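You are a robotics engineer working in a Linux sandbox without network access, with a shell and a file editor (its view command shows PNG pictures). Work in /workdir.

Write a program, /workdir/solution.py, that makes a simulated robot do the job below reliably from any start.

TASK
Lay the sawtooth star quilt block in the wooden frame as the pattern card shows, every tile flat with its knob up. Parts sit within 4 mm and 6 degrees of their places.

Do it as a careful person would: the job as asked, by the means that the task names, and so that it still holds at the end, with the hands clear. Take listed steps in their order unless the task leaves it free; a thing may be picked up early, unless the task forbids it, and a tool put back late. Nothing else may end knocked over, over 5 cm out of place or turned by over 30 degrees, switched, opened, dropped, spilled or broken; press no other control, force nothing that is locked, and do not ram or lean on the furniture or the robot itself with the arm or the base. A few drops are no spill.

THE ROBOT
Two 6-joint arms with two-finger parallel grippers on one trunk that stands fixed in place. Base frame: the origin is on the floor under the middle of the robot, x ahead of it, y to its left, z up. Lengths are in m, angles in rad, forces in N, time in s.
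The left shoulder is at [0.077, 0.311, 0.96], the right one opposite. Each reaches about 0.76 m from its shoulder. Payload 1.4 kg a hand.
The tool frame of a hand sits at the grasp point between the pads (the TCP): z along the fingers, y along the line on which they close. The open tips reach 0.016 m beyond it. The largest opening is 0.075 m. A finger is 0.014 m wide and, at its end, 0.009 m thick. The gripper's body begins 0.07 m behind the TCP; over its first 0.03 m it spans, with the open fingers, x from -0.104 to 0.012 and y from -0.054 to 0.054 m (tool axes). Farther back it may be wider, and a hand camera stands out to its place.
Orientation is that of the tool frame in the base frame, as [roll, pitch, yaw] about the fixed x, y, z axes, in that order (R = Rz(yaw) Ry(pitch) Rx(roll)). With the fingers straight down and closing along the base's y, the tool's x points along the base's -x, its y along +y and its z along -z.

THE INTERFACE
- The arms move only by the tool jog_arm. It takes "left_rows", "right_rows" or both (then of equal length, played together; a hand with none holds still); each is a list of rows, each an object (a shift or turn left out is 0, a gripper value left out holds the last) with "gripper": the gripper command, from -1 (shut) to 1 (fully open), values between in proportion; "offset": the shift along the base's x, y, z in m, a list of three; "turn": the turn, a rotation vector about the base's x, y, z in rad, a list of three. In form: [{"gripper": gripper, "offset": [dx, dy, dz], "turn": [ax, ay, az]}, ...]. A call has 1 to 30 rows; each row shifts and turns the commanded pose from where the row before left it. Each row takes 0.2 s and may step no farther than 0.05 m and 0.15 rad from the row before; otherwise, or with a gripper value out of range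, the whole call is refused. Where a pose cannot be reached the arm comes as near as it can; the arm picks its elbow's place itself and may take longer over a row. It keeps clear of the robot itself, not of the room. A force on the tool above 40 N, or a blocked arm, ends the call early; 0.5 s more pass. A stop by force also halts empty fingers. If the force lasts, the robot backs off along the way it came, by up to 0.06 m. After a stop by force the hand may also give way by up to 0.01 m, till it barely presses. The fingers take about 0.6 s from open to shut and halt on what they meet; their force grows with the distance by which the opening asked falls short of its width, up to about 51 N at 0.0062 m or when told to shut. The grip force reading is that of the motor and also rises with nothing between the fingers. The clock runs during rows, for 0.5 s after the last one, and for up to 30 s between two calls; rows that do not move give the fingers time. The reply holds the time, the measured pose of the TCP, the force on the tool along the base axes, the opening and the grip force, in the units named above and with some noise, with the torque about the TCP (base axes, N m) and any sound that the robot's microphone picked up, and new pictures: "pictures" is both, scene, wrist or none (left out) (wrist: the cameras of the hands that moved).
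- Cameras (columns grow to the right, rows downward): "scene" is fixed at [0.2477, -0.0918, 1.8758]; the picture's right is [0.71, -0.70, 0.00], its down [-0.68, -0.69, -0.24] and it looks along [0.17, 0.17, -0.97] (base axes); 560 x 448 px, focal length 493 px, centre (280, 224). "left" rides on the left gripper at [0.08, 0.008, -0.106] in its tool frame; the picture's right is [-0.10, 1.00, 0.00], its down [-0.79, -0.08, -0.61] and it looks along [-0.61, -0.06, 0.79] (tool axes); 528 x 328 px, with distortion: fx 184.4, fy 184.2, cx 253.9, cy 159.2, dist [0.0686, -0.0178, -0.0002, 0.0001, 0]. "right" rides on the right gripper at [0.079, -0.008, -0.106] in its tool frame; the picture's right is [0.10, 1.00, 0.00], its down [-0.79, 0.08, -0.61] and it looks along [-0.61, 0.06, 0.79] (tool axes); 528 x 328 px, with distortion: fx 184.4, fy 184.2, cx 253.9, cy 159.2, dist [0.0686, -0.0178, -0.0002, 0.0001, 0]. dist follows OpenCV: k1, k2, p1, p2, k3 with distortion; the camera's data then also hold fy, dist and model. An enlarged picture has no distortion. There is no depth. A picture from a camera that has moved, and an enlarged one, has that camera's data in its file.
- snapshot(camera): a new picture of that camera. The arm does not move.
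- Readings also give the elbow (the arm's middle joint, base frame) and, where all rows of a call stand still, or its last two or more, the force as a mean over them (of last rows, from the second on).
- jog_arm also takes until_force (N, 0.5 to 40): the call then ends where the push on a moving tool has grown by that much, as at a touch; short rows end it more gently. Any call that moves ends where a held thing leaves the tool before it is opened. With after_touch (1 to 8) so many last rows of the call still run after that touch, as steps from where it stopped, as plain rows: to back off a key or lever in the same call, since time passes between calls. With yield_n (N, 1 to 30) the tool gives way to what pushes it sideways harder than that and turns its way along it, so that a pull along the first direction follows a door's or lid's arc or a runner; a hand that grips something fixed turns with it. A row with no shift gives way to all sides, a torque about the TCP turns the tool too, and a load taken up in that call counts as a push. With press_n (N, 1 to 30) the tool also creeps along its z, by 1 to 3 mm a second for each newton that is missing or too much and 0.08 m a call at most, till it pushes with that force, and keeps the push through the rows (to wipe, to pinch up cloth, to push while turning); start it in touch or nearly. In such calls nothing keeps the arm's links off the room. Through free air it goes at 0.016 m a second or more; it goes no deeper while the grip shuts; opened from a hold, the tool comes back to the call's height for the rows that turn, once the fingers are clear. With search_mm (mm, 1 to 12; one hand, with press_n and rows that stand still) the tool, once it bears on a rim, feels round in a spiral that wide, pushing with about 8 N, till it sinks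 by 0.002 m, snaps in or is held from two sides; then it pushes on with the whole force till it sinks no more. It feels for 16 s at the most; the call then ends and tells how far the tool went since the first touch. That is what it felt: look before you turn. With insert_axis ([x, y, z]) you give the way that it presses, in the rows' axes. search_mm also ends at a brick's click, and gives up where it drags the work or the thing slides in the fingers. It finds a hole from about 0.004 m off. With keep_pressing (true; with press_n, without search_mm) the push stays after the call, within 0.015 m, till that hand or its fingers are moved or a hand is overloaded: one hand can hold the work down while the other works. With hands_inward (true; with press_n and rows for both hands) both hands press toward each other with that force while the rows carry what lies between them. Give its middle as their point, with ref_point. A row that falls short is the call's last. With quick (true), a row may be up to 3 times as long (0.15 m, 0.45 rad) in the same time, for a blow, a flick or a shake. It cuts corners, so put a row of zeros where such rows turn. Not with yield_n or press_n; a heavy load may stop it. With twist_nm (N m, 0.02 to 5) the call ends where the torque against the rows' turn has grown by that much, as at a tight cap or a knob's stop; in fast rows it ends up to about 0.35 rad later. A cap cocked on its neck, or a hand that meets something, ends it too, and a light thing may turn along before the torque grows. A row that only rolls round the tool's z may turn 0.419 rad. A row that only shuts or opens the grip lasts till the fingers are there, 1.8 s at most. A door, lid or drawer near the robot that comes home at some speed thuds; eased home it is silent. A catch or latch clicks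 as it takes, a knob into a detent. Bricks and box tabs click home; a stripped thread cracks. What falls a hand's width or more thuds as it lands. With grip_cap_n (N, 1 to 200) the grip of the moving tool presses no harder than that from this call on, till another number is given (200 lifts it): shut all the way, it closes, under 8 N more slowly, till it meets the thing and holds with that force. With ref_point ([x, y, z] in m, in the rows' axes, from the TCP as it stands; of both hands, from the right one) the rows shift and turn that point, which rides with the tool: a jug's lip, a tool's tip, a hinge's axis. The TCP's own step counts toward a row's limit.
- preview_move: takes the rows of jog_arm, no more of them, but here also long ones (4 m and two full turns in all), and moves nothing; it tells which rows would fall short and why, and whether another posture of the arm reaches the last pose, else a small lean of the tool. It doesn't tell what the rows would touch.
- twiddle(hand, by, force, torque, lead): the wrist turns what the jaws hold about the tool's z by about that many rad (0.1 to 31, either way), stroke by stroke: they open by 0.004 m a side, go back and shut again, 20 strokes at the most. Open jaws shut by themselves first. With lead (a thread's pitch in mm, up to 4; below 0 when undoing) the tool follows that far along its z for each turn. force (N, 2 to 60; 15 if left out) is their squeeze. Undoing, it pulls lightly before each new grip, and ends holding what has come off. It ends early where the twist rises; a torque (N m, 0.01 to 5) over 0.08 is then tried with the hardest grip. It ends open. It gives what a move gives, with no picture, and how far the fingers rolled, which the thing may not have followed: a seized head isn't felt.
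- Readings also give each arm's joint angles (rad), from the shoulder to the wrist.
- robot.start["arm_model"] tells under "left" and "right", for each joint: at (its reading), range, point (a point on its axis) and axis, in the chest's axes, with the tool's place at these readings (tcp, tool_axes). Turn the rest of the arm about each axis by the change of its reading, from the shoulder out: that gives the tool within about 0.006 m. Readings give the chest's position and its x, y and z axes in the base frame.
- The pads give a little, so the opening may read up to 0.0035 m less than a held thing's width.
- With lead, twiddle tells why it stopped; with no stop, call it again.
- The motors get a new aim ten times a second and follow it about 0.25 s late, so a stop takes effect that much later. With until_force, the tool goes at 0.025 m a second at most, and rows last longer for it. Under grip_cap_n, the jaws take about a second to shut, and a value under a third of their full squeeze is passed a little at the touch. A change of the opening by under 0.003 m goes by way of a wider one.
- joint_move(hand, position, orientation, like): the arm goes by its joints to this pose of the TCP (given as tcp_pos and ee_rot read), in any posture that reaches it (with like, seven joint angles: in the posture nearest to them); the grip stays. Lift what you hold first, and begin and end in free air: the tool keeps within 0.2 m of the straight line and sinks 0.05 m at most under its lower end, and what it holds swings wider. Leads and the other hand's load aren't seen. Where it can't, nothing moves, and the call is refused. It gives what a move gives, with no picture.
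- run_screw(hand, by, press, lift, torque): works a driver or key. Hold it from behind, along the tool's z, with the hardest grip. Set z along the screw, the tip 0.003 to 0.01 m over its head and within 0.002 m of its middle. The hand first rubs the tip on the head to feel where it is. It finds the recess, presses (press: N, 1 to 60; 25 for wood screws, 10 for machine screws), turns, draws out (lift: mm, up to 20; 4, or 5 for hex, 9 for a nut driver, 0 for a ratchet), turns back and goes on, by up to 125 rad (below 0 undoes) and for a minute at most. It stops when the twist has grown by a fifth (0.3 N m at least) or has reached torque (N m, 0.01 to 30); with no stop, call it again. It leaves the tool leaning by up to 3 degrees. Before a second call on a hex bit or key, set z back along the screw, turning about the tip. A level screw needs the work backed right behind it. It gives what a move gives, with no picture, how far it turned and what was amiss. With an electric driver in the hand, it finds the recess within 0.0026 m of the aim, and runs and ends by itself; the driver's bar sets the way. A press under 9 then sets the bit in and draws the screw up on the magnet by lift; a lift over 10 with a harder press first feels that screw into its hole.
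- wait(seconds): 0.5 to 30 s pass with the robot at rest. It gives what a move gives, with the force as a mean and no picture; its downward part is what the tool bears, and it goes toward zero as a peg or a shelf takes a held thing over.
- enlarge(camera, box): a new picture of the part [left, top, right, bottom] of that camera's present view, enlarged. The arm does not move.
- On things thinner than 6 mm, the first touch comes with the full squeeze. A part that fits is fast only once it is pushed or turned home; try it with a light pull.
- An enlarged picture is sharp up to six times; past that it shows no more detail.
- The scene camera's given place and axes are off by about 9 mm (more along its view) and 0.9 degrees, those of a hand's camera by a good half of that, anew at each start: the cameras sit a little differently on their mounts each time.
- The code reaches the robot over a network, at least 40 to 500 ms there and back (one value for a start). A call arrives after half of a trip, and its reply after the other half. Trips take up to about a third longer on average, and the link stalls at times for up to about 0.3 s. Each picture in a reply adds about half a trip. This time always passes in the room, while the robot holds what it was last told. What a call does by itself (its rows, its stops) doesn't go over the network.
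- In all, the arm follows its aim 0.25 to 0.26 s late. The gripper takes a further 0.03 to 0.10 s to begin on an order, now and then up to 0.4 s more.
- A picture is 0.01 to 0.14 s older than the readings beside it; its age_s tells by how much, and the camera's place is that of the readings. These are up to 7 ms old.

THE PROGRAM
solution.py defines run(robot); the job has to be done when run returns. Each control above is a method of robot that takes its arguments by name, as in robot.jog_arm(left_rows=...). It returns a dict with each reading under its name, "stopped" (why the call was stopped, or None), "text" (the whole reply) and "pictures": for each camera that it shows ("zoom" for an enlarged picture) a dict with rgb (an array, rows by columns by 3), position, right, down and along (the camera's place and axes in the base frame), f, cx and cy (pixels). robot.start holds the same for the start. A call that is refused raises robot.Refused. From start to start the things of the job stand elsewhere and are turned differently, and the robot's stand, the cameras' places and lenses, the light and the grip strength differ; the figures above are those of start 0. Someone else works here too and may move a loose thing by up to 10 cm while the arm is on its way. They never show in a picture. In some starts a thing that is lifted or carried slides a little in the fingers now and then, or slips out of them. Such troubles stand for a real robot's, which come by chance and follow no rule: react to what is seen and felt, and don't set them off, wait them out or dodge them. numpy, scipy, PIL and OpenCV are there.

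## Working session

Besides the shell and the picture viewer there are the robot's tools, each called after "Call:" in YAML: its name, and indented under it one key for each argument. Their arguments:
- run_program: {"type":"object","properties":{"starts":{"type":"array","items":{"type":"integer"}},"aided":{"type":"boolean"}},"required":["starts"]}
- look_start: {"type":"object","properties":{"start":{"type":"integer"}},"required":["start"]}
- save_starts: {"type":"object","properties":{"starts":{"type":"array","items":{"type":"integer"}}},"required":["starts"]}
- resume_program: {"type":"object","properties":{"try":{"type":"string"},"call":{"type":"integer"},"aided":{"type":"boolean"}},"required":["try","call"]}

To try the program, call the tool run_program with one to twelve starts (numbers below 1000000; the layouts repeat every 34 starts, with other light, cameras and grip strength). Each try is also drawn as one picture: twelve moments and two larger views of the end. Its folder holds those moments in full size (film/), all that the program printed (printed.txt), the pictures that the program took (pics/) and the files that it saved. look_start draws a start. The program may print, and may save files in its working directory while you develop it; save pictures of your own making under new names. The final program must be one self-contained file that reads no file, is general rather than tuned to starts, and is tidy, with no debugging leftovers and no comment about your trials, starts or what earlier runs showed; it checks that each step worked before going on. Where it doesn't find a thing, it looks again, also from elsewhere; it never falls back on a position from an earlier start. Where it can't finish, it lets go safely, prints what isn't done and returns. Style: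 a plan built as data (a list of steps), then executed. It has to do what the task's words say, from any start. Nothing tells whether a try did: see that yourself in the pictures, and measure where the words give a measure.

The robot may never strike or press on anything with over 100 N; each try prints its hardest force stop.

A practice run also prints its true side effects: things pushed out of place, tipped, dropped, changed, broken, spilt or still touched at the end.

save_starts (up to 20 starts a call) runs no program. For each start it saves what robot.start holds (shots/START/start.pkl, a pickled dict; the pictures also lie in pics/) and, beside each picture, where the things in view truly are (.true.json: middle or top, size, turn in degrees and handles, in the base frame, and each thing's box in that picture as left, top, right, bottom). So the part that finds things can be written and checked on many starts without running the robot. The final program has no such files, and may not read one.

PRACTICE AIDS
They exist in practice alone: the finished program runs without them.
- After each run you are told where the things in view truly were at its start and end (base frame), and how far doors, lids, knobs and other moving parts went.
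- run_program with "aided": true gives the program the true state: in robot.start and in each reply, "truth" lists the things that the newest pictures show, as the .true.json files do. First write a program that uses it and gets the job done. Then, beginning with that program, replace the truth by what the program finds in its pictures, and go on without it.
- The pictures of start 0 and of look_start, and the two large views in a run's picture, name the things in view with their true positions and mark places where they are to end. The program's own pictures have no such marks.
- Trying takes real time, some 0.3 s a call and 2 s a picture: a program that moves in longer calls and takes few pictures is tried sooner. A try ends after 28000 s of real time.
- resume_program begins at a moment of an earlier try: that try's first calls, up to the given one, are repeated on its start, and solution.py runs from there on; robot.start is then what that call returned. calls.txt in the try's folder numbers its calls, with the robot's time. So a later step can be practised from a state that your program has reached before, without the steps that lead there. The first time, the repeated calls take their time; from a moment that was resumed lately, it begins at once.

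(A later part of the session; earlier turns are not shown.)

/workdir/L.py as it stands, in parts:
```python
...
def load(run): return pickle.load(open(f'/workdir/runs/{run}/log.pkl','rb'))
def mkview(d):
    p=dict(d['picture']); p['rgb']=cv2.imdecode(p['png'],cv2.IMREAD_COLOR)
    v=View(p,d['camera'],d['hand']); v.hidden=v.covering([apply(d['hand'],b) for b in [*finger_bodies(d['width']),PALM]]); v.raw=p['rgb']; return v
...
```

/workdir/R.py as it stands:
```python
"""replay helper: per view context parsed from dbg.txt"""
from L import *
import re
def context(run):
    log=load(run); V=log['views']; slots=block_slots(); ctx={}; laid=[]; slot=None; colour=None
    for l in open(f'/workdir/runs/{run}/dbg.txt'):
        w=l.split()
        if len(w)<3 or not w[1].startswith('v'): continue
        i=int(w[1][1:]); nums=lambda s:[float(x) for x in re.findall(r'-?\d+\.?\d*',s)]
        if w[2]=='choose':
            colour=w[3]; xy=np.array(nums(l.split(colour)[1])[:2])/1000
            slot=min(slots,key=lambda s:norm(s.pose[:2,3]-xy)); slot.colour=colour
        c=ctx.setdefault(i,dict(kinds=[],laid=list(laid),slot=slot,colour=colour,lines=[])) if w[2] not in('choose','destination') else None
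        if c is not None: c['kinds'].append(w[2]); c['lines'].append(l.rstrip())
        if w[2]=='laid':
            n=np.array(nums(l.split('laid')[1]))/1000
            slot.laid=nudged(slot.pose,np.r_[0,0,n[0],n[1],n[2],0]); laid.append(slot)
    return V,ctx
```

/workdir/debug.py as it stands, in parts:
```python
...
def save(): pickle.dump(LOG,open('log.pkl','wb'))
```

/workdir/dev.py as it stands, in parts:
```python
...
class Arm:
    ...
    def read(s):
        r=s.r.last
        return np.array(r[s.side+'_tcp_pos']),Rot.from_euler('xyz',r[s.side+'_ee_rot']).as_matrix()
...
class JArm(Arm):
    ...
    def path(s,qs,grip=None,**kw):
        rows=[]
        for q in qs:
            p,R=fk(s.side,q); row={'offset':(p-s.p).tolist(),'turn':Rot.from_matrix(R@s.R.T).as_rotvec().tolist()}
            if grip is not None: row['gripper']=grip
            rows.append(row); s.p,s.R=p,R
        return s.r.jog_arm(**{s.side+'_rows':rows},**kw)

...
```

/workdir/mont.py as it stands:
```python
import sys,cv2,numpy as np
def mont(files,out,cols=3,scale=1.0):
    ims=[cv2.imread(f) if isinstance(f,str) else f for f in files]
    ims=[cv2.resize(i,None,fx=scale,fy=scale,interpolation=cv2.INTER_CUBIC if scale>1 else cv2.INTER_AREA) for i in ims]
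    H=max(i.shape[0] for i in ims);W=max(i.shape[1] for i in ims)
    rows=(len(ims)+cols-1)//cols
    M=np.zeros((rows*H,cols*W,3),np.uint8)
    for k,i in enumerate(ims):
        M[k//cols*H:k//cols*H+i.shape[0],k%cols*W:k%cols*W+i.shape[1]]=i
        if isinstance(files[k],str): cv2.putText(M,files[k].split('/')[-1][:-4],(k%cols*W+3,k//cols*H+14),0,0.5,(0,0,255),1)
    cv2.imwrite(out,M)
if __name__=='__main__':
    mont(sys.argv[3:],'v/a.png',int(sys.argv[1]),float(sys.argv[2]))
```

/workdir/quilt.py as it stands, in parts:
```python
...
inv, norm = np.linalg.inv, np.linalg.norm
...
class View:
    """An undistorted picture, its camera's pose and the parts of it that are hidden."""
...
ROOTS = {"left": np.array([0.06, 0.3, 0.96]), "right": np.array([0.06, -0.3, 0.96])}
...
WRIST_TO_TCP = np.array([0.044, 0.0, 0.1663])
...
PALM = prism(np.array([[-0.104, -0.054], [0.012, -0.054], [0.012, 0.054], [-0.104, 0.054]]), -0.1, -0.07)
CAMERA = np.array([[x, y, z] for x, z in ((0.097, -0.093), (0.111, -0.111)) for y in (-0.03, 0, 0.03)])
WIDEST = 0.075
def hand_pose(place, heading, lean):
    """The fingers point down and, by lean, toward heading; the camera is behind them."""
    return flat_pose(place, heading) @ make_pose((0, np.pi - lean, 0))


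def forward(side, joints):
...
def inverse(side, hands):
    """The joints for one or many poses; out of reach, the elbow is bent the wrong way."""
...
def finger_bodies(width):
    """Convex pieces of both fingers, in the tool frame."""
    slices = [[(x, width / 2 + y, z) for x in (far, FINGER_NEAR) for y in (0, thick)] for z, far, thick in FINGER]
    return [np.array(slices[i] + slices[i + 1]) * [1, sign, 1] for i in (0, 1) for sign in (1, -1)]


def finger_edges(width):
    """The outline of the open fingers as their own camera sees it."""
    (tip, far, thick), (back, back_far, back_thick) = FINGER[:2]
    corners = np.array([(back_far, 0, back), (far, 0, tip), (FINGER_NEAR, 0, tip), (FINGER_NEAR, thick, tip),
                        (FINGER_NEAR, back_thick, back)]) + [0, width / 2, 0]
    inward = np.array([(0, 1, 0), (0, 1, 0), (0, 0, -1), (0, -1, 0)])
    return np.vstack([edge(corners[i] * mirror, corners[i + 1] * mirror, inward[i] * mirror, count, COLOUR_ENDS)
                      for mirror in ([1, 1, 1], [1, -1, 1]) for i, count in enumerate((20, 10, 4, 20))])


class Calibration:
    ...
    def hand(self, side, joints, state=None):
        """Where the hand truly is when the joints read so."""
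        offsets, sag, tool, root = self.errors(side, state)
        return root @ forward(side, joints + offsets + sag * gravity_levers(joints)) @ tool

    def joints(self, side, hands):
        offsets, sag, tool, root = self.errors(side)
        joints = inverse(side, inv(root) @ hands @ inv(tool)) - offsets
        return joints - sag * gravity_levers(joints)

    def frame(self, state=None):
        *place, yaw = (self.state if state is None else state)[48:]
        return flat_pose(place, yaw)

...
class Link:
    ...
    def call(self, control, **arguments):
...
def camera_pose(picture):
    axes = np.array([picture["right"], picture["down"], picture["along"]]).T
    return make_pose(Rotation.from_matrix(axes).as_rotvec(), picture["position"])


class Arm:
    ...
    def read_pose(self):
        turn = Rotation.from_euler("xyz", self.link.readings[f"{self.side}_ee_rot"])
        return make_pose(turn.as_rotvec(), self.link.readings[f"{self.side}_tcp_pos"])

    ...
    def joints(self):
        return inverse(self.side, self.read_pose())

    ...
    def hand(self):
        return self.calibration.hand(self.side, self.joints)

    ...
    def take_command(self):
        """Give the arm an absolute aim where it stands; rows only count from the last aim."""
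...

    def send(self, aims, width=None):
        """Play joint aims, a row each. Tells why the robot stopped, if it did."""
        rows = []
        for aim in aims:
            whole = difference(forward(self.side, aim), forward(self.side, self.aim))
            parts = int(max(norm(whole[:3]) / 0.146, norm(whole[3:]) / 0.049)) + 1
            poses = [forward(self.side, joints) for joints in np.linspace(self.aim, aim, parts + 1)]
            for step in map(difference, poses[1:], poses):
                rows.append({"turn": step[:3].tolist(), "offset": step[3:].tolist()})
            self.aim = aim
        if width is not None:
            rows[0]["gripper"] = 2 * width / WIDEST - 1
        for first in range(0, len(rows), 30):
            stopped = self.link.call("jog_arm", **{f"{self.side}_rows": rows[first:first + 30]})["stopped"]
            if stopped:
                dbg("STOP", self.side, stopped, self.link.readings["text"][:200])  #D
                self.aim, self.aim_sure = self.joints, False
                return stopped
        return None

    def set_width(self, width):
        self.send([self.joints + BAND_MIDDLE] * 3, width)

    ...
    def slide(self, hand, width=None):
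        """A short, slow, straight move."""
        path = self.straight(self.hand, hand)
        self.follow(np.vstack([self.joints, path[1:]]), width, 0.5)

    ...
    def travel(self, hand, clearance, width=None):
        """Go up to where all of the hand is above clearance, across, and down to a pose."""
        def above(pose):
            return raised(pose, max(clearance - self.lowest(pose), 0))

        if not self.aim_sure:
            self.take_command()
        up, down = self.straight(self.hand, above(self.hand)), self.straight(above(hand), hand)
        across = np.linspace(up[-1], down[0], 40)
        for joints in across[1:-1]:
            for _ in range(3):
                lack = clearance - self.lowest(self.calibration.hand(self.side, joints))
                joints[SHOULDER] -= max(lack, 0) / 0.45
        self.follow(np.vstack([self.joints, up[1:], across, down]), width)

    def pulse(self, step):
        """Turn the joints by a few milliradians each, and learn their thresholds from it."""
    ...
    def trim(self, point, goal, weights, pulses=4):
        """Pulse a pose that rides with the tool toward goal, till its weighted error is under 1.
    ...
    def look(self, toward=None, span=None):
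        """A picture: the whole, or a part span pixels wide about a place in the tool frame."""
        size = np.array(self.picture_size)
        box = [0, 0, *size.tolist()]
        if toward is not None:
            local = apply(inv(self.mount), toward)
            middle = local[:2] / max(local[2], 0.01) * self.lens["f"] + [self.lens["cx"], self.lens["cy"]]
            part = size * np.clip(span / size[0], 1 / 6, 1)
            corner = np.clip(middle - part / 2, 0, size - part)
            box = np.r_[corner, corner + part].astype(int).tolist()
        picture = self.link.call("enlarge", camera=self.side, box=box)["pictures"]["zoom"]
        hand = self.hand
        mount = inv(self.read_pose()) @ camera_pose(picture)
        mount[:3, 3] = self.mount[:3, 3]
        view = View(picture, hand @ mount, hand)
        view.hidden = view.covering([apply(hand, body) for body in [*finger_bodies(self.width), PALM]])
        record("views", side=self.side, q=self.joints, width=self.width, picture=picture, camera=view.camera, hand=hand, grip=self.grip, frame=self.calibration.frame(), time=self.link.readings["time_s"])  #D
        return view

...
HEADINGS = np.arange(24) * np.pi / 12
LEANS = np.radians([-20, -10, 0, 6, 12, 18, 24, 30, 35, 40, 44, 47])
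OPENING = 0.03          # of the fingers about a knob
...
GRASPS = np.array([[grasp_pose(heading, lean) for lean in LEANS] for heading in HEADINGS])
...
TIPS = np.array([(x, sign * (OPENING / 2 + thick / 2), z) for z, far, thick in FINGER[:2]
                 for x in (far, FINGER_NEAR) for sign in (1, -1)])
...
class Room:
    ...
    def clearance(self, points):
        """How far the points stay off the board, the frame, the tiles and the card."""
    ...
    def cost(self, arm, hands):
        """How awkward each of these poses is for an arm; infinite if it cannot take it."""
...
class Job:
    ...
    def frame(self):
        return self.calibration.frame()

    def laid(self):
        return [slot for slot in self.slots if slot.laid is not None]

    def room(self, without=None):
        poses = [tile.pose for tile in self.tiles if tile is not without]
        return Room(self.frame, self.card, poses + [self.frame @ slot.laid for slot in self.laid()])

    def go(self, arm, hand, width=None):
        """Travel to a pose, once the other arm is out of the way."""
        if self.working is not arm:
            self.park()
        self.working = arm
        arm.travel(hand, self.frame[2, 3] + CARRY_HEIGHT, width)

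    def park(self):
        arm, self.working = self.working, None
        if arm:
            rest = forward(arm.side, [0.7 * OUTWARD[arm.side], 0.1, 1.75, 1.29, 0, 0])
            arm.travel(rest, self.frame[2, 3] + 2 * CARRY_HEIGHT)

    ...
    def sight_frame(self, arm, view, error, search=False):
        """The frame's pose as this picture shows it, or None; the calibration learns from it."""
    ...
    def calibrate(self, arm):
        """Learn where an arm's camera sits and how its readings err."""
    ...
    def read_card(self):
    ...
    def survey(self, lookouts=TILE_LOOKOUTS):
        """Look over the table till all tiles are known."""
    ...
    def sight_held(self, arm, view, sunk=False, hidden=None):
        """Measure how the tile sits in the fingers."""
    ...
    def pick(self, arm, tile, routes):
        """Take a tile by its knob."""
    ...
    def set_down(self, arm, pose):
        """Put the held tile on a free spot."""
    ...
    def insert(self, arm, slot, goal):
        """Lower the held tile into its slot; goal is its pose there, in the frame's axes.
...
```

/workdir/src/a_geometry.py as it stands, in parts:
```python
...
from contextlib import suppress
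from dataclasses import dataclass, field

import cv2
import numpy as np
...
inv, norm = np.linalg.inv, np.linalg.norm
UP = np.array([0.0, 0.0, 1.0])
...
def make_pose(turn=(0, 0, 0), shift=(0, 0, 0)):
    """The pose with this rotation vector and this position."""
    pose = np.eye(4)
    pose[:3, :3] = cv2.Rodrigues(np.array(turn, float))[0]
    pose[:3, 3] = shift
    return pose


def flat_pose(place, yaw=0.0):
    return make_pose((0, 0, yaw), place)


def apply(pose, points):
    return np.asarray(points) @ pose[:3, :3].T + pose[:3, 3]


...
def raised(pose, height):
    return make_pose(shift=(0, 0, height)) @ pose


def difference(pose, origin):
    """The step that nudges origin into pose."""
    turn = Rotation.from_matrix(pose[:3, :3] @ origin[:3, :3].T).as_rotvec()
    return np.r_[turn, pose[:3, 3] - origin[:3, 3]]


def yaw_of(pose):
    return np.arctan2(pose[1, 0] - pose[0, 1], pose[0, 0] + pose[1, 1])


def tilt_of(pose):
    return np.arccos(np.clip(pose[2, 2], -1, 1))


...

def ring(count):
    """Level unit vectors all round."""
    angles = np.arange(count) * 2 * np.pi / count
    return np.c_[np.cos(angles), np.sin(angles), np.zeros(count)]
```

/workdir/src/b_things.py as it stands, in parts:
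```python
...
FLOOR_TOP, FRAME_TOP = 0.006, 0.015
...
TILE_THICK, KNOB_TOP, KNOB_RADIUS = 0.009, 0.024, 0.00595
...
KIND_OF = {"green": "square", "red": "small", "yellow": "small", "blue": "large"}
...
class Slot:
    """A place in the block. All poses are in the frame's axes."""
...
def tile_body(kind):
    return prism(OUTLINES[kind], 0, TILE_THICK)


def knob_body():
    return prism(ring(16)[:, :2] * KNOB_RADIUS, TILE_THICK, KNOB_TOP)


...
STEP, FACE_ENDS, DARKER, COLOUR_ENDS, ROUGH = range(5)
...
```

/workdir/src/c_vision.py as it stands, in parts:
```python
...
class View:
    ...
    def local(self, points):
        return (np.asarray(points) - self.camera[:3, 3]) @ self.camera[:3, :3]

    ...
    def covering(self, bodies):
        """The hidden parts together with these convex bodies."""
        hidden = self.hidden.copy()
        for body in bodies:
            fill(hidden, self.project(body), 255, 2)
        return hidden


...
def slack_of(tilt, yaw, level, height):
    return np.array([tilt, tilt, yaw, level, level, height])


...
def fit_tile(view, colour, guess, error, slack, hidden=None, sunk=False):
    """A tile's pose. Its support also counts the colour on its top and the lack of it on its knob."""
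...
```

```bash
cd /workdir; cat > t29.py <<'E'
from R import *
import sys
for run in sys.argv[1:]:
    V,ctx=context(run); ff=pickle.load(open(f'ff_{run}.pkl','rb')); lastq=None; rec={}
    for i,old,sup,n,pose,info in ff:
        c=ctx[i]; d=V[i]
        if lastq is not None and abs(d["q"]-lastq).max()<0.1: continue
        lastq=d['q']; v=mkview(d)
        held=[apply(d['hand']@d['grip'],tile_body(KIND_OF[c['colour']]))] if d['grip'] is not None else []
        for s in c['laid']:
            if norm(v.local(apply(pose,s.laid[:3,3])))>0.16: continue
            hid=v.covering(held+[apply(pose@o.laid,knob_body()) for o in c['laid'] if o is not s])
            a=fit_tile(v,s.colour,pose@s.laid,0.003,slack_of(0.1,0.1,0.004,0.004),hid,True)
            b=fit_tile(v,s.colour,pose@s.laid,0.003,slack_of(0.003,0.05,0.003,0.0001),hid,True)
            if b.samples<70: continue
            eye=apply(inv(pose@s.laid),v.camera[:3,3])
            rec.setdefault(id(s),(s,[]))[1].append(np.r_[i,a.support,b.support,1000*difference(inv(pose)@a.pose,s.pose),1000*difference(inv(pose)@b.pose,s.pose)[2:5],np.degrees(np.arccos(eye[2]/norm(eye)))])
    for s,r in rec.values():
        r=np.array(r); print(run[-6:],s.colour,(s.pose[:2,3]*1000).round(),len(r),'sup %.2f %.2f'%(np.median(r[:,1]),np.median(r[:,2])),'z',np.percentile(r[:,8],[16,50,84]),'tilt sd',r[:,3:5].std(0).round(),'flat',np.median(r[:,9:12],0),'sd',r[:,9:12].std(0))
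E
export OMP_NUM_THREADS=1 OPENBLAS_NUM_THREADS=1
(python3 t29.py 009_start0 009_start5 009_start9 > o1.txt & python3 t29.py 009_start3 009_start7 > o2.txt;  wait); cat o1.txt o2.txt
```

```text
start0 red [ 32. -58.] 1 sup 0.73 0.69 z [2.35 2.35 2.35] tilt sd [0. 0.] flat [0.87 0.66 0.71] sd [0. 0. 0.]
start3 green [68. 68.] 3 sup 0.85 0.81 z [0.75 0.81 0.88] tilt sd [4. 2.] flat [0.85 0.34 0.68] sd [1.2  0.06 0.15]
start3 green [-68.  68.] 1 sup 0.76 0.75 z [0.79 0.79 0.79] tilt sd [0. 0.] flat [ 3.29 -0.43 -0.05] sd [0. 0. 0.]
start3 red [-32.  58.] 4 sup 0.82 0.82 z [-0.06  0.02  0.11] tilt sd [2. 2.] flat [-26.51   1.5    0.05] sd [0.72 0.05 0.01]
start7 green [ 68. -68.] 1 sup 0.81 0.60 z [1.92 1.92 1.92] tilt sd [0. 0.] flat [ 8.54  0.11 -0.15] sd [0. 0. 0.]
start7 green [-68.  68.] 1 sup 0.78 0.76 z [0.27 0.27 0.27] tilt sd [0. 0.] flat [-0.81 -0.49  0.56] sd [0. 0. 0.]
```

```bash
cd /workdir; sed -i 's/>0.16: continue/>0.22: continue/; s/b.samples<70/b.samples<50/; s/<0.1: continue/<0.03: continue/' t29.py
export OMP_NUM_THREADS=1 OPENBLAS_NUM_THREADS=1
(python3 t29.py 009_start0 009_start5 009_start9 > o1.txt & python3 t29.py 009_start3 009_start7 > o2.txt;  wait); cat o1.txt o2.txt; grep -c laid runs/009_start*/dbg.txt
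```

```text
start0 green [68. 68.] 43 sup 0.84 0.84 z [-0.61  0.17  0.56] tilt sd [10.  4.] flat [1.74 0.46 0.44] sd [2.61 0.16 0.2 ]
start0 green [ 68. -68.] 14 sup 0.83 0.85 z [-0.43 -0.19 -0.08] tilt sd [9. 5.] flat [-0.09  0.48 -0.57] sd [1.57 0.11 0.13]
start0 green [-68.  68.] 39 sup 0.88 0.88 z [0.35 0.45 0.58] tilt sd [4. 3.] flat [ 0.43 -0.59  0.52] sd [2.14 0.38 0.1 ]
start0 red [58. 32.] 28 sup 0.82 0.81 z [0.6  1.59 2.59] tilt sd [10.  9.] flat [26.58  1.31 -2.18] sd [29.71  0.89  2.6 ]
start0 green [-68. -68.] 9 sup 0.77 0.80 z [0.13 0.32 1.  ] tilt sd [4. 3.] flat [-3.21  0.   -0.34] sd [7.86 0.3  0.35]
start0 red [-58. -32.] 5 sup 0.86 0.87 z [0.28 0.49 0.9 ] tilt sd [4. 3.] flat [ 5.79 -0.54  1.35] sd [1.87 0.06 0.04]
start0 red [-32.  58.] 35 sup 0.79 0.78 z [2.   2.33 2.81] tilt sd [13.  7.] flat [ 4.49  2.77 -0.78] sd [5.19 0.77 0.32]
start0 red [ 32. -58.] 5 sup 0.75 0.69 z [1.91 2.36 2.78] tilt sd [13.  5.] flat [-0.11  0.62  0.74] sd [7.62 0.28 0.09]
start9 green [68. 68.] 31 sup 0.77 0.73 z [0.68 1.19 1.58] tilt sd [3. 3.] flat [-5.49  0.41  0.41] sd [1.09 0.04 0.04]
start9 green [ 68. -68.] 3 sup 0.83 0.81 z [0.92 1.14 1.21] tilt sd [1. 2.] flat [ 1.56 -1.31 -0.75] sd [2.24 0.01 0.02]
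start9 green [-68.  68.] 3 sup 0.80 0.74 z [-0.87 -0.25  0.11] tilt sd [10.  7.] flat [-2.56 -0.38 -0.61] sd [12.48  0.24  0.87]
start9 green [-68. -68.] 19 sup 0.81 0.74 z [1.05 1.44 1.71] tilt sd [9. 5.] flat [10.21  0.63 -0.27] sd [1.44 0.03 0.03]
start3 green [68. 68.] 24 sup 0.78 0.75 z [0.39 0.78 1.01] tilt sd [ 7. 12.] flat [0.38 0.3  0.41] sd [5.21 0.43 0.57]
start3 green [-68.  68.] 28 sup 0.68 0.68 z [0.36 0.8  1.2 ] tilt sd [13.  6.] flat [ 8.33 -0.31 -0.04] sd [4.39 0.1  0.14]
start3 red [58. 32.] 38 sup 0.52 0.50 z [-0.43 -0.01  0.34] tilt sd [15. 10.] flat [-4.83 -0.39  0.34] sd [7.29 0.32 0.76]
start3 green [-68. -68.] 12 sup 0.85 0.83 z [0.26 0.94 1.4 ] tilt sd [14.  9.] flat [-0.91  0.33 -0.85] sd [4.32 0.16 0.3 ]
start3 red [-32.  58.] 42 sup 0.79 0.79 z [-0.25  0.19  0.97] tilt sd [10.  6.] flat [-19.05   1.36   0.12] sd [9.21 1.15 0.45]
start3 green [ 68. -68.] 18 sup 0.77 0.72 z [0.16 0.62 1.57] tilt sd [19. 25.] flat [ 3.16  0.49 -0.31] sd [3.04 0.07 0.15]
start3 red [ 32. -58.] 7 sup 0.76 0.79 z [1.31 1.42 1.99] tilt sd [10.  3.] flat [5.56 0.11 0.61] sd [63.1   2.05  1.82]
start3 red [-58. -32.] 11 sup 0.88 0.84 z [0.93 1.67 1.87] tilt sd [8. 8.] flat [46.53 -0.87  1.78] sd [4.94 0.09 0.19]
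start3 yellow [ 58. -32.] 19 sup 0.65 0.67 z [1.07 1.33 1.54] tilt sd [7. 6.] flat [3.35 0.61 0.81] sd [1.86 0.26 0.52]
start7 green [68. 68.] 22 sup 0.80 0.74 z [0.7  0.98 1.64] tilt sd [9. 9.] flat [3.46 0.42 0.76] sd [3.43 0.14 0.1 ]
start7 green [-68.  68.] 15 sup 0.76 0.75 z [0.41 1.37 1.51] tilt sd [4. 6.] flat [-0.86 -0.3   0.96] sd [3.61 0.13 0.44]
start7 green [ 68. -68.] 30 sup 0.74 0.63 z [0.43 0.93 1.74] tilt sd [10. 14.] flat [-0.05  0.46 -0.06] sd [5.69 0.6  0.15]
start7 green [-68. -68.] 23 sup 0.72 0.69 z [0.29 0.74 2.4 ] tilt sd [6. 7.] flat [-0.2  -0.06 -0.34] sd [9.64 0.22 0.19]
start7 red [-32.  58.] 13 sup 0.69 0.71 z [-0.11  0.17  1.7 ] tilt sd [11. 14.] flat [-1.67  0.61  0.21] sd [1.42 0.12 0.43]
start7 red [-58. -32.] 10 sup 0.59 0.53 z [-0.53  0.01  0.33] tilt sd [4. 4.] flat [ 2.48  0.85 -1.05] sd [2.03 0.06 0.05]
start7 red [58. 32.] 9 sup 0.66 0.67 z [0.88 0.94 1.41] tilt sd [ 6. 13.] flat [-5.1   0.93  1.13] sd [3.77 0.04 0.03]
runs/009_start0/dbg.txt:9
runs/009_start15/dbg.txt:0
runs/009_start3/dbg.txt:9
runs/009_start5/dbg.txt:0
runs/009_start7/dbg.txt:7
runs/009_start9/dbg.txt:5
```

```bash
cd /workdir; cat > t30.py <<'E'
from L import *
import json
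for s in range(34):
    T=json.load(open(f'shots/{s}/pics/000_scene.true.json'))['things']; F=[t for t in T if 'frame' in t['name']][0]; out=[];near=[]
    for t in T:
        if 'tile' not in t['name']: continue
        c=np.array(t['centre']); r=min(norm(c[:2]-R[:2]) for R in ROOTS.values())
        if r>0.665: out.append(f"{t['name'][:5]} r={r:.3f} ({c[0]:.3f},{c[1]:.3f}) yaw {t['yaw']:.0f}")
    if out: print(s,F['centre'][:2],out)
# reach with bank
best={}
for roll in np.radians([0,10,20,30,40,50,60,75,90]):
  for lean in np.radians(np.arange(45,70,1.0)):
    H=hand_pose((0,0,0),0,lean)@make_pose((0,0,roll))
    contact=apply(H,(0,0,0.012)); z=0.74+0.019-contact[2]
    cam=apply(H,np.vstack([CAMERA,PALM]))[:,2].min()+z-0.74
    w=-H[:3,:3]@WRIST_TO_TCP; w=w-0.074*H[:3,2]
    r=0.02+np.sqrt(0.5155**2-(z+w[2]-0.96)**2)-w[0]+contact[0]
    tips=apply(H,np.vstack(finger_bodies(0.02)[:2]))[:,2].min()+z-0.74
    if cam>0.010: best[round(np.degrees(roll))]=(np.degrees(lean),r*1000,cam*1000,tips*1000,np.degrees(np.arcsin(H[2,1])))
for k,v in best.items(): print(k,np.array(v))
E
python3 t30.py
```

```text
1 [0.47, -0.14] ['large r=0.675 (0.683,-0.039) yaw -28']
4 [0.42, -0.04] ['small r=0.670 (0.669,-0.020) yaw 57']
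9 [0.47, 0.01] ['large r=0.674 (0.730,0.374) yaw -75']
13 [0.52, -0.09] ['large r=0.719 (0.720,-0.014) yaw 94', 'large r=0.706 (0.766,-0.283) yaw -108', 'small r=0.700 (0.742,0.141) yaw -87']
14 [0.418, -0.091] ['small r=0.666 (0.657,-0.004) yaw 108']
18 [0.47, -0.04] ['large r=0.694 (0.693,-0.015) yaw -97', 'small r=0.680 (0.740,0.310) yaw 54']
21 [0.47, -0.04] ['large r=0.677 (0.678,0.023) yaw 154']
23 [0.52, -0.09] ['squar r=0.665 (0.695,-0.101) yaw 103', 'small r=0.693 (0.747,-0.211) yaw -33', 'small r=0.708 (0.754,0.162) yaw 67']
24 [0.47, -0.14] ['small r=0.688 (0.711,0.077) yaw -95']
25 [0.47, -0.04] ['large r=0.674 (0.729,0.218) yaw -107']
26 [0.52, -0.09] ['squar r=0.715 (0.774,-0.264) yaw 87', 'large r=0.719 (0.735,0.051) yaw 130', 'small r=0.714 (0.751,-0.120) yaw 110', 'small r=0.690 (0.739,-0.425) yaw 6']
29 [0.47, -0.04] ['large r=0.714 (0.771,0.239) yaw -69']
31 [0.52, -0.19] ['squar r=0.698 (0.757,-0.333) yaw -71', 'small r=0.701 (0.750,-0.421) yaw -61', 'small r=0.703 (0.754,-0.186) yaw 120']
0 [ 50.   700.46  12.19  11.76   0.  ]
10 [ 49.   697.48  11.86  10.18   7.53]
20 [ 49.   698.77  11.35   8.77  14.96]
30 [ 50.   704.19  10.65   7.52  22.52]
40 [ 51.   710.11  12.35   6.51  29.97]
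50 [ 54.   722.13  11.68   5.61  38.3 ]
60 [ 58.   735.5   11.48   4.97  47.26]
75 [ 61.   746.04  10.42   4.95  57.65]
90 [ 61.   750.13  11.52   5.95  61.  ]
```

```bash
cd /workdir; ls runs | tail -8; for d in runs/010* runs/011*; do echo == $d; head -c 1500 $d/printed.txt; done; grep -h -o "STOP.*" runs/009*/dbg.txt | head; grep -rh -o "out of reach[^\"]\{0,200\}" runs/01[01]*/printed.txt runs/01[01]*/dbg.txt | head -3
```

```text
009_start3
009_start5
009_start7
009_start9
010_start5
011_start5
012_start0
012_start7
== runs/010_start5
== runs/011_start5
STOP right stopped in row 3 (right hand): the held thing left the tool; the commanded pose is now the measured one time_s: 976.3
```

```bash
cd /workdir; head -c 2500 runs/011_start5/dbg.txt; echo; grep -rh -i -E "short|reach|body" runs/01[01]*/dbg.txt | cut -c1-400 | head -8; grep -i -E "short|reach|body" runs/009*/calls.txt | cut -c1-260 | head; tail -3 runs/011_start5/calls.txt
```

```text
   0.8 v-1 take command left True
   5.7 v-1 take command right True
  40.9 v-1 take command right True
  69.8 v-1 take command right True
  99.1 v-1 take command right True
 128.2 v-1 take command right True
 158.0 v-1 take command right True

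85 166.0 s jog_arm
86 166.9 s jog_arm
87 169.2 s jog_arm
```

```bash
cd /workdir; ls runs/011_start5 runs/010_start5; cat t18.py | head -30; python3 - <<'E'
import pickle,glob
for f in glob.glob('runs/01[01]*/*.pkl'):
    d=pickle.load(open(f,'rb')); print(f,type(d),list(d)[:5] if isinstance(d,dict) else len(d))
    s=repr(d); i=s.find('out of reach'); print(s[max(0,i-300):i+300] if i>0 else None)
E
```

```text
runs/010_start5:
calls.txt
dbg.txt
exp.txt
film
film.png
pics
printed.txt
solution.py

runs/011_start5:
calls.txt
dbg.txt
exp.txt
film
film.png
pics
printed.txt
solution.py
from L import *
V=load('009_start7')['views']; ims=[]
for i in (33,34,35,36,39,43,46,47):
    d=V[i]; v=mkview(d); g=V[i+1]['grip']
    im=draw(v,d['hand']@g,lambda e:tile_edges('square',e),3)
    u=v.project(apply(d['hand'],[0,0,0.02]))*3
    im=cv2.getRectSubPix(im,(520,330),(264*3.,160*3.)); cv2.putText(im,str(i),(4,16),0,0.6,(0,0,255),2); ims.append(im)
    print(i,1000*difference(g,V[33]['grip']))
mont(ims,'v/a.png',3,1)
```

```bash
cd /workdir; cut -c1-420 runs/010_start5/exp.txt | head -14; echo; cut -c1-330 runs/011_start5/exp.txt | head -24; sed -n 1,40p runs/011_start5/solution.py
```

```text
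time_s: 0.8
left_tcp_pos: [0.2713, 0.0446, 0.9651]
left_ee_rot: [-3.14, 0.019, 3.126]
left_ft_force: [0.0, 0.6, -0.6]
left_moment: [0.0, -0.03, 0.03]
left_gripper_width: 0.0748
left_finger_force: 0.1
left_joint angles: [0.792, 0.33, 0.0, 1.496, 1.3, 1.583, 0.777]
left_elbow: [0.1314, 0.2233, 1.2087]
right_tcp_pos: [0.2885, -0.275, 0.9629]
right_ee_rot: [3.138, 0.022, -3.138]
right_ft_force: [0.4, 0.6, -0.5]
right_moment: [-0.01, 0.02, 0.03]
right_gripper_width: 0.0751

go aim-q [    7    20   -22   -22    -6   -17] q2 1.601 
BOTH centre [   -2     7    -0     0    -0    -3] half [    9    29    13    26    19    15] q2 1.6 
go aim-q [    5    28   -32    35    17   -16] q2 1.011 
BOTH centre [    4    -9    12    -7    -3     1] half [    9    32    10    20    21    13] q2 1.0 
pulse 3 0.06 aim-q [    6    34    -3    -6    17    13] q2 1.003 
pulse 3 -0.06 aim-q [    6    26    -4     7    16    12] q2 1.004 
pulse 1 0.05 aim-q [    6   -33     2     5    15    12] q2 0.998 
pulse 1 -0.05 aim-q [    5     4    -2     8    14    12] q2 1.002 
pulse 2 0.05 aim-q [    6     1   -27     5    15    12] q2 1.027 
pulse 2 -0.05 aim-q [    5     4     2     9    13    12] q2 0.998 
BOTH centre [   -0    -2     6    -4    -0    -3] half [    5    26    16    23    20    12] q2 1.0 
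go aim-q [  -11   -40    22   -28    22    15] q2 1.591 
BOTH centre [    0     4     3     1    -0     1] half [    8    27    19    22    22    13] q2 1.6 
go aim-q [    9    27   -11    20    18   -15] q2 0.790 
BOTH centre [    1     4    10    -1     1    -1] half [    9    21     3    21    18    14] q2 0.8 
pulse 3 0.06 aim-q [    8    18    -7    -5    16    14] q2 0.807 
pulse 3 -0.06 aim-q [    7    18    -1     8    15    14] q2 0.801 
pulse 1 0.05 aim-q [    6   -33    39    -6    15    12] q2 0.761 
pulse 1 -0.05 aim-q [    4   -11    23    -9    14    12] q2 0.777 
pulse 2 0.05 aim-q [    4    -7    17    -2    15     8] q2 0.783 
pulse 2 -0.05 aim-q [    3    -9    27    -7    15     8] q2 0.773 
BOTH centre [    0     8    -0    -6    -0    -0] half [    7    25    -0    28    18    13] q2 0.8 
go aim-q [   -8   -26     6   -21    21    16] q2 1.607 
BOTH centre [   -1     5     1     3    -2    -3] half [    9    29    14    26    17    14] q2 1.6 
import sys; sys.path.insert(0,'/workdir')
from quilt import *
np.set_printoptions(precision=0,suppress=True,linewidth=200,formatter={'float':lambda x:f'{x:5.0f}'})
def run(robot):
    job=Job(robot); arm=job.arms[1]; out=open('exp.txt','w')
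    def P(*a): print(*a,file=out,flush=True)
    def notes():
        return ' | '.join(l for l in arm.link.readings['text'].split('\n') if not l.startswith(('left_','right_','chest','time_s','right joints allow')))
    def state(tag):
        ja=np.array(arm.link.readings['right_joint angles'])[[0,1,3,4,5,6]]
        P(tag,'aim-q',1000*(arm.aim-arm.joints),'q2 %.3f'%arm.joints[2],notes())
    def where():
        for d in ([1,0,0],[0,0,1]):
            r=robot.preview_move(right_rows=[{'offset':d}]); P('   preview',r['text'].replace('\n',' | ')[:400], 1000*forward('right',arm.aim)[:3,3])
    def go(q):
        arm.follow(np.linspace(arm.joints,q,30)); state('go')
    def both(q):
        res=[]
        for s in (1,-1):
            arm.send([q+s*0.06,q+s*0.06,q+s*0.04,q+s*0.02,q+s*.01,q,q]); res.append(arm.joints-q)
        P('BOTH centre',500*(res[0]+res[1]),'half',500*(res[0]-res[1]),'q2',q[2],notes())
    job.working=job.arms[0]; job.park(); arm.take_command()
    ref=np.array([0.3,0.4,1.6,1.0,0,0])
    go(ref); both(ref)
    for q2 in (1.0,0.8,0.7,0.6,0.5):
        q=np.array([0.66,1.43-0.55*q2,q2,1.1,0,-0.12])
        go(q); both(q)
        for j,sw in ((3,0.06),(3,-0.06),(1,0.05),(1,-0.05),(2,0.05),(2,-0.05)):
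            s=np.eye(6)[j]*sw; before=arm.joints
            arm.send([q,q+s*PULSE_LONG,q+s,q]); state(f'pulse {j} {sw}')
        both(q)
        go(ref); both(ref)
        arm.take_command()
    q=np.array([1.15,1.07,0.8,1.13,0.03,-0.28]); go(q); both(q); go(ref); both(ref)
```

```bash
cd /workdir; grep -h -E "reach|body" runs/01[01]_start5/exp.txt | cut -c1-380 | head -10; grep -E "^(go|BOTH)" runs/011_start5/exp.txt | cut -c1-130 | tail -18
```

```text
   preview right hand would fall short: row 1 (row 1: joint 4 at its end (1 is at the shoulder); short by 0.812 m and 0.0 rad; no clear posture reaches the last pose from here) [  289  -275   964]
   preview right hand would fall short: row 1 (row 1: joint 4 at its end (1 is at the shoulder); short by 0.925 m and 0.0 rad; no clear posture reaches the last pose from here) [  289  -275   964]
go aim-q [   72   119  -136    52    20   -36] ja-q [    0    -2     2    -3     7     1] q2 1.115 right hand out of reach, approached as far as the arm can: row 6 (row 6: the arm would meet the other arm; short by 0.011 m and 0.035 rad) | right joints allow a turn about the tool's z of: [2.269, 0.0]
BOTH centre [  -68   -94    98   -32    -5     3] half [    3    -0    19     1     3    15] q2 1.0 right hand out of reach, approached as far as the arm can: row 7 (row 7: the arm would meet the other arm; short by 0.005 m and 0.017 rad) | right joints allow a turn about the tool's z of: [2.269, 0.0]
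   preview right hand would fall short: row 1 (row 1: joint 4 at its end (1 is at the shoulder); short by 0.941 m and 0.0 rad; no clear posture reaches the last pose from here) [  435   -16   867]
   preview right hand would fall short: row 1 (row 1: the arm would meet the other arm; short by 0.998 m and 0.0 rad; no clear posture reaches the last pose from here) [  435   -16   867]
pulse 1 -0.05 aim-q [   70    49   -83     7     5     9] ja-q [    0     2    -3     1    10    -0] q2 1.083 right hand out of reach, approached as far as the arm can: row 2 (row 2: the arm would meet the other arm; short by 0.017 m and 0.035 rad) | right joints allow a turn about the tool's z of: [2.269, 0.0]
pulse 2 -0.05 aim-q [   71    48   -93     7     4    10] ja-q [    1     1     0     1    10     1] q2 1.093 right hand out of reach, approached as far as the arm can: row 3 (row 3: the arm would meet the other arm; short by 0.017 m and 0.052 rad) | right joints allow a turn about the tool's z of: [2.269, 0.0]
BOTH centre [  -55   -85    88     0     8    -6] half [    1    -1     5     1     6    11] q2 0.8 right hand out of reach, approached as far as the arm can: row 7 (row 7: the arm would meet the other arm; short by 0.003 m and 0.0 rad) | right joints allow a turn about the tool's z of: [2.269, 0.0]
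   preview right hand would fall short: row 1 (row 1: the arm can't take that pose from this posture; short by 0.965 m and 0.0 rad; no clear posture reaches the last pose from here) [  466     9   867]
BOTH centre [    0     4     8     3     0     2] half [    8    12    13    12    21    17] q2 0.7 
BOTH centre [   -1    11    -0    -7     0    -1] half [    7    24    10    18    19    15] q2 0.7 
go aim-q [   -6   -33    13   -22    16    20] q2 1.600 
BOTH centre [   -1     5     2     0     1    -2] half [    8    30    16    22    18    15] q2 1.6 
go aim-q [    7    19     1    17    18   -11] q2 0.578 
BOTH centre [   -2    23     1    15     1     0] half [    8     9     0    17    18    15] q2 0.6 
BOTH centre [    2    -2    15    -5    -1     2] half [    9    23    16    23    18    16] q2 0.6 
go aim-q [   -7   -38    21   -27    17    17] q2 1.592 
BOTH centre [    0     5     4    -0    -1    -1] half [    8    31    12    25    19    13] q2 1.6 
go aim-q [    5    33   -29    27    16   -17] q2 0.508 
BOTH centre [    1     6   -12     2     1     1] half [    9    13   -20     5    18    14] q2 0.5 
BOTH centre [   -1    41   -58    39    -1    -0] half [    8    -8    22    -6    19    15] q2 0.5 
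go aim-q [  -11   -29     5   -21    19    13] q2 1.608 
BOTH centre [    0     6     2    -0     1    -2] half [    6    28    19    22    20    12] q2 1.6 
go aim-q [    7    33   -18    21    17   -15] q2 0.797 
BOTH centre [   44    20    47    25    32    27] half [    3     5   -18    10     1    -0] q2 0.8 
go aim-q [ -899  -716   747  -165   -78   268] q2 0.866 right hand out of reach, approached as far as the arm can: row 1 (row 1: t
BOTH centre [  893   692  -740   151    59  -250] half [   -1    -8     7    -8     2    -2] q2 1.6 
```

```bash
cd /workdir; python3 - <<'E'
p='src/d_arm.py'; s=open(p).read()
a=s.index('    def send('); b=s.index('    def set_width')
s=s[:a]+'''    def rows_to(self, aim):
        """The fewest rows that take the commanded joints evenly to aim."""
        for parts in count(1):
            poses = [forward(self.side, joints) for joints in np.linspace(self.aim, aim, parts + 1)]
            steps = list(map(difference, poses[1:], poses))
            if all(norm(step[:3]) < 0.148 and norm(step[3:]) < 0.049 for step in steps):
                self.aim = aim
                return [{"turn": step[:3].tolist(), "offset": step[3:].tolist()} for step in steps]

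    def send(self, aims, width=None):
        """Play joint aims, a row each. Tells why the arm stopped or fell short, if it did."""
        if not self.aim_sure:
            self.take_command()
        rows = [row for aim in aims for row in self.rows_to(aim)]
        if width is not None:
            rows[0]["gripper"] = 2 * width / WIDEST - 1
        for first in range(0, len(rows), 30):
            reply = self.link.call("jog_arm", **{f"{self.side}_rows": rows[first:first + 30]})
            mishap = reply["stopped"] or next((line for line in reply["text"].splitlines() if "out of reach" in line), None)
            if mishap:
                dbg("STOP", self.side, mishap[:300], self.joints)  #D
                self.aim, self.aim_sure = self.joints, False
                return mishap
        return None

'''+s[b:]
s=s.replace('''        if not self.aim_sure:
            self.take_command()
        up, down''','''        up, down''')
s=s.replace('''        hand = self.hand
        mount = inv(self.read_pose()) @ camera_pose(picture)
        mount[:3, 3] = self.mount[:3, 3]
        view = View(picture, hand @ mount, hand)
''','''        hand = self.hand
        view = View(picture, hand @ self.mount, hand)
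''')
open(p,'w').write(s)
p='src/a_geometry.py'; s=open(p).read()
s=s.replace("from dataclasses import dataclass, field\n","from dataclasses import dataclass, field\nfrom itertools import count\n")
open(p,'w').write(s)
import re
p='src/b_things.py'; s=open(p).read()
s=re.sub(r'\bcount\b(?![ ]+where|;)', 'number', s); open(p,'w').write(s)
p='src/a_geometry.py'; s=open(p).read()
s=s.replace('def ring(count)','def ring(number)').replace('np.arange(count) * 2 * np.pi / count','np.arange(number) * 2 * np.pi / number').replace('np.zeros(count)','np.zeros(number)'); open(p,'w').write(s)
p='src/d_arm.py'; s=open(p).read()
s=s.replace('inward[i] * mirror, count, COLOUR_ENDS','inward[i] * mirror, number, COLOUR_ENDS').replace('for i, count in enumerate','for i, number in enumerate'); open(p,'w').write(s)
E
grep -n "count" src/*.py | cut -c1-150; python3 build.py
cat > solution.py <<'E'
import sys,os; sys.path.insert(0,'/workdir')
from quilt import *
np.set_printoptions(precision=2,suppress=True,linewidth=200)
START=int(os.getcwd().split('start')[-1])
def notes(job): return ' | '.join(l for l in job.link.readings['text'].split('\n') if not l.startswith(('left_','right_','chest','time_s','right joints allow')))
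def body_map(job,robot):
    arm=job.arms[1]
    for a in job.arms: job.working=a; job.park()
    for z in(0.775,0.9):
        for lean,r in((0,0.18),(0,0.24),(0,0.3),(0,0.36),(0,0.42),(0,0.46),(20,0.36),(20,0.45),(20,0.53),(40,0.55),(40,0.62)):
            q=inverse('right',hand_pose(ROOTS['right']*[1,1,0]+(r,0,z),0,np.radians(lean)))
            qs=[arm.aim]+[q+np.eye(6)[0]*s for s in np.arange(0.2,1.9,0.06)]
            P=[forward('right',x) for x in qs]; rows=[{'turn':d[:3].tolist(),'offset':d[3:].tolist()} for d in map(difference,P[1:],P)]
            try: t=robot.preview_move(right_rows=rows)['text']
            except robot.Refused as e: t=str(e)
            dbg('map',z,lean,r,q,t.replace('\n',' | ')[:170])
def lean_test(job):
    arm=job.arms[1]; job.calibrate(arm); job.calibrate(job.arms[0]); job.read_card(); job.survey()
    F=job.frame; room=job.room()
    for lean in(58,):
        hands=np.array([hand_pose((x,y,F[2,3]+0.05),np.arctan2(y+0.3,x-0.06),np.radians(lean)) for x in np.arange(0.5,0.66,0.02) for y in np.arange(-0.32,-0.1,0.02)])
        sc=[min(room.clearance(apply(raised(h,0.0),np.vstack([CAMERA,TIPS]))*[1,1,0]+[0,0,F[2,3]+0.02]).min(),min(norm(apply(h,CAMERA.mean(0))[:2]-t.pose[:2,3])-0.05 for t in job.tiles)) -10*(job.calibration.joints('right',h)[2]<1.0) for h in hands]
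        h=hands[int(np.argmax(sc))]; dbg('spot',h[:3,3],max(sc),apply(h,CAMERA.mean(0)))
        job.go(arm,h,0.02)
        for k in range(16):
            arm.pulse(np.eye(6)[1]*0.005)
            H=arm.hand; dbg('down tcp z',1000*(H[2,3]-F[2,3]),'lean',np.degrees(np.pi-tilt_of(H)),'camera',1000*(apply(H,CAMERA)[:,2].min()-F[2,3]),'lens',1000*(apply(H,arm.mount[:3,3])[2]-F[2,3]),'tip',1000*(apply(H,(0.006,0,0.016))[2]-F[2,3]),np.array(job.link.readings['right_ft_force']),notes(job))
            if apply(H,(0.006,0,0.016))[2]-F[2,3]<0.006: break
        arm.slide(raised(arm.hand,0.05))
def plate_test(job):
    for a in job.arms: job.calibrate(a)
    job.read_card(); job.survey()
    for colour in('green','red','yellow','blue'):
      try:
        slot=Slot(KIND_OF[colour],flat_pose((0,0,FRAME_TOP)),np.zeros(3),colour)
        opts=[(job.room(t).cost(a,t.pose@GRASPS[:,4]).min(),a,t) for t in job.tiles if t.colour==colour for a in job.arms]
        _,arm,tile=min(opts,key=lambda o:o[0]); home=tile.pose.copy()
        routes=job.routes([slot])[0]
        for a in job.arms: routes.holding[a]=np.zeros_like(routes.holding[a])+np.where(np.arange(len(LEANS))==(5 if START%2 else 7),0,5)
        job.pick(arm,tile,routes)
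        poses=np.array([job.frame@flat_pose((0,0,FRAME_TOP),y) for y in HEADINGS]); pose=poses[job.room().cost(arm,poses@inv(arm.grip)).argmin()]
        job.go(arm,raised(pose,0.02)@inv(arm.grip)); arm.slide(raised(pose,0.004)@inv(arm.grip))
        arm.trim(arm.grip,raised(pose,0.0005),np.diag(1/np.array([0.1,0.1,0.2,0.01,0.01,0.001])),3)
        arm.set_width(OPENING); grip=arm.grip
        for k in range(2):
            view=arm.look((0.008,0,0.026),320); frame=job.sight_frame(arm,view,0.007)
            guess=view.hand@grip; guess[2,3]=frame[2,3]+FRAME_TOP
            for span in(190,130):
                v=arm.look(apply(inv(view.hand),apply(guess,UP*TILE_THICK)),span*(1.3 if colour=='blue' else 1)); v.camera=view.camera
                f=fit_tile(v,colour,guess,0.004,slack_of(.1,.1,.01,.01)); rel=inv(frame)@f.pose
                dbg('plate',colour,span,f.support,f.samples,'z',1000*(rel[2,3]-FRAME_TOP),'tilt',1000*rel[2,:2],'lean',np.degrees(np.pi-tilt_of(view.hand)))
            if k==0: arm.pulse(np.eye(6)[1]*-0.001)
        arm.set_width(0); arm.slide(raised(arm.hand,0.03)); job.sight_held(arm,arm.look(apply(arm.grip,UP*TILE_THICK),190))
        job.set_down(arm,flat_pose((*home[:2,3],max(home[2,3],job.frame[2,3]-0.004)),yaw_of(home)))
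      except Trouble as t: dbg('TROUBLE',t)
      save()
def run(robot):
    job=Job(robot)
    if START==5: body_map(job,robot)
    elif START==2: lean_test(job)
    else: plate_test(job)
    save()
E
```

```text
src/a_geometry.py:9:from itertools import count
src/b_things.py:143:    Of a tile that is sunk in the frame only the top and the knob count; its sides are in shadow."""
src/c_vision.py:202:    """A tile's pose. Its support also counts the colour on its top and the lack of it on its knob."""
src/c_vision.py:288:    return (card, colours) if all(colours.count(colour) == 4 for colour in KIND_OF) else None
src/d_arm.py:194:        """Give the arm an absolute aim where it stands; rows only count from the last aim."""
src/d_arm.py:206:        for parts in count(1):
src/f_job.py:130:        """Places with a patch of a colour that no known thing accounts for."""
src/f_job.py:417:        """Check that a slot's tile lies flat in its place; if not, it counts as loose again."""
```

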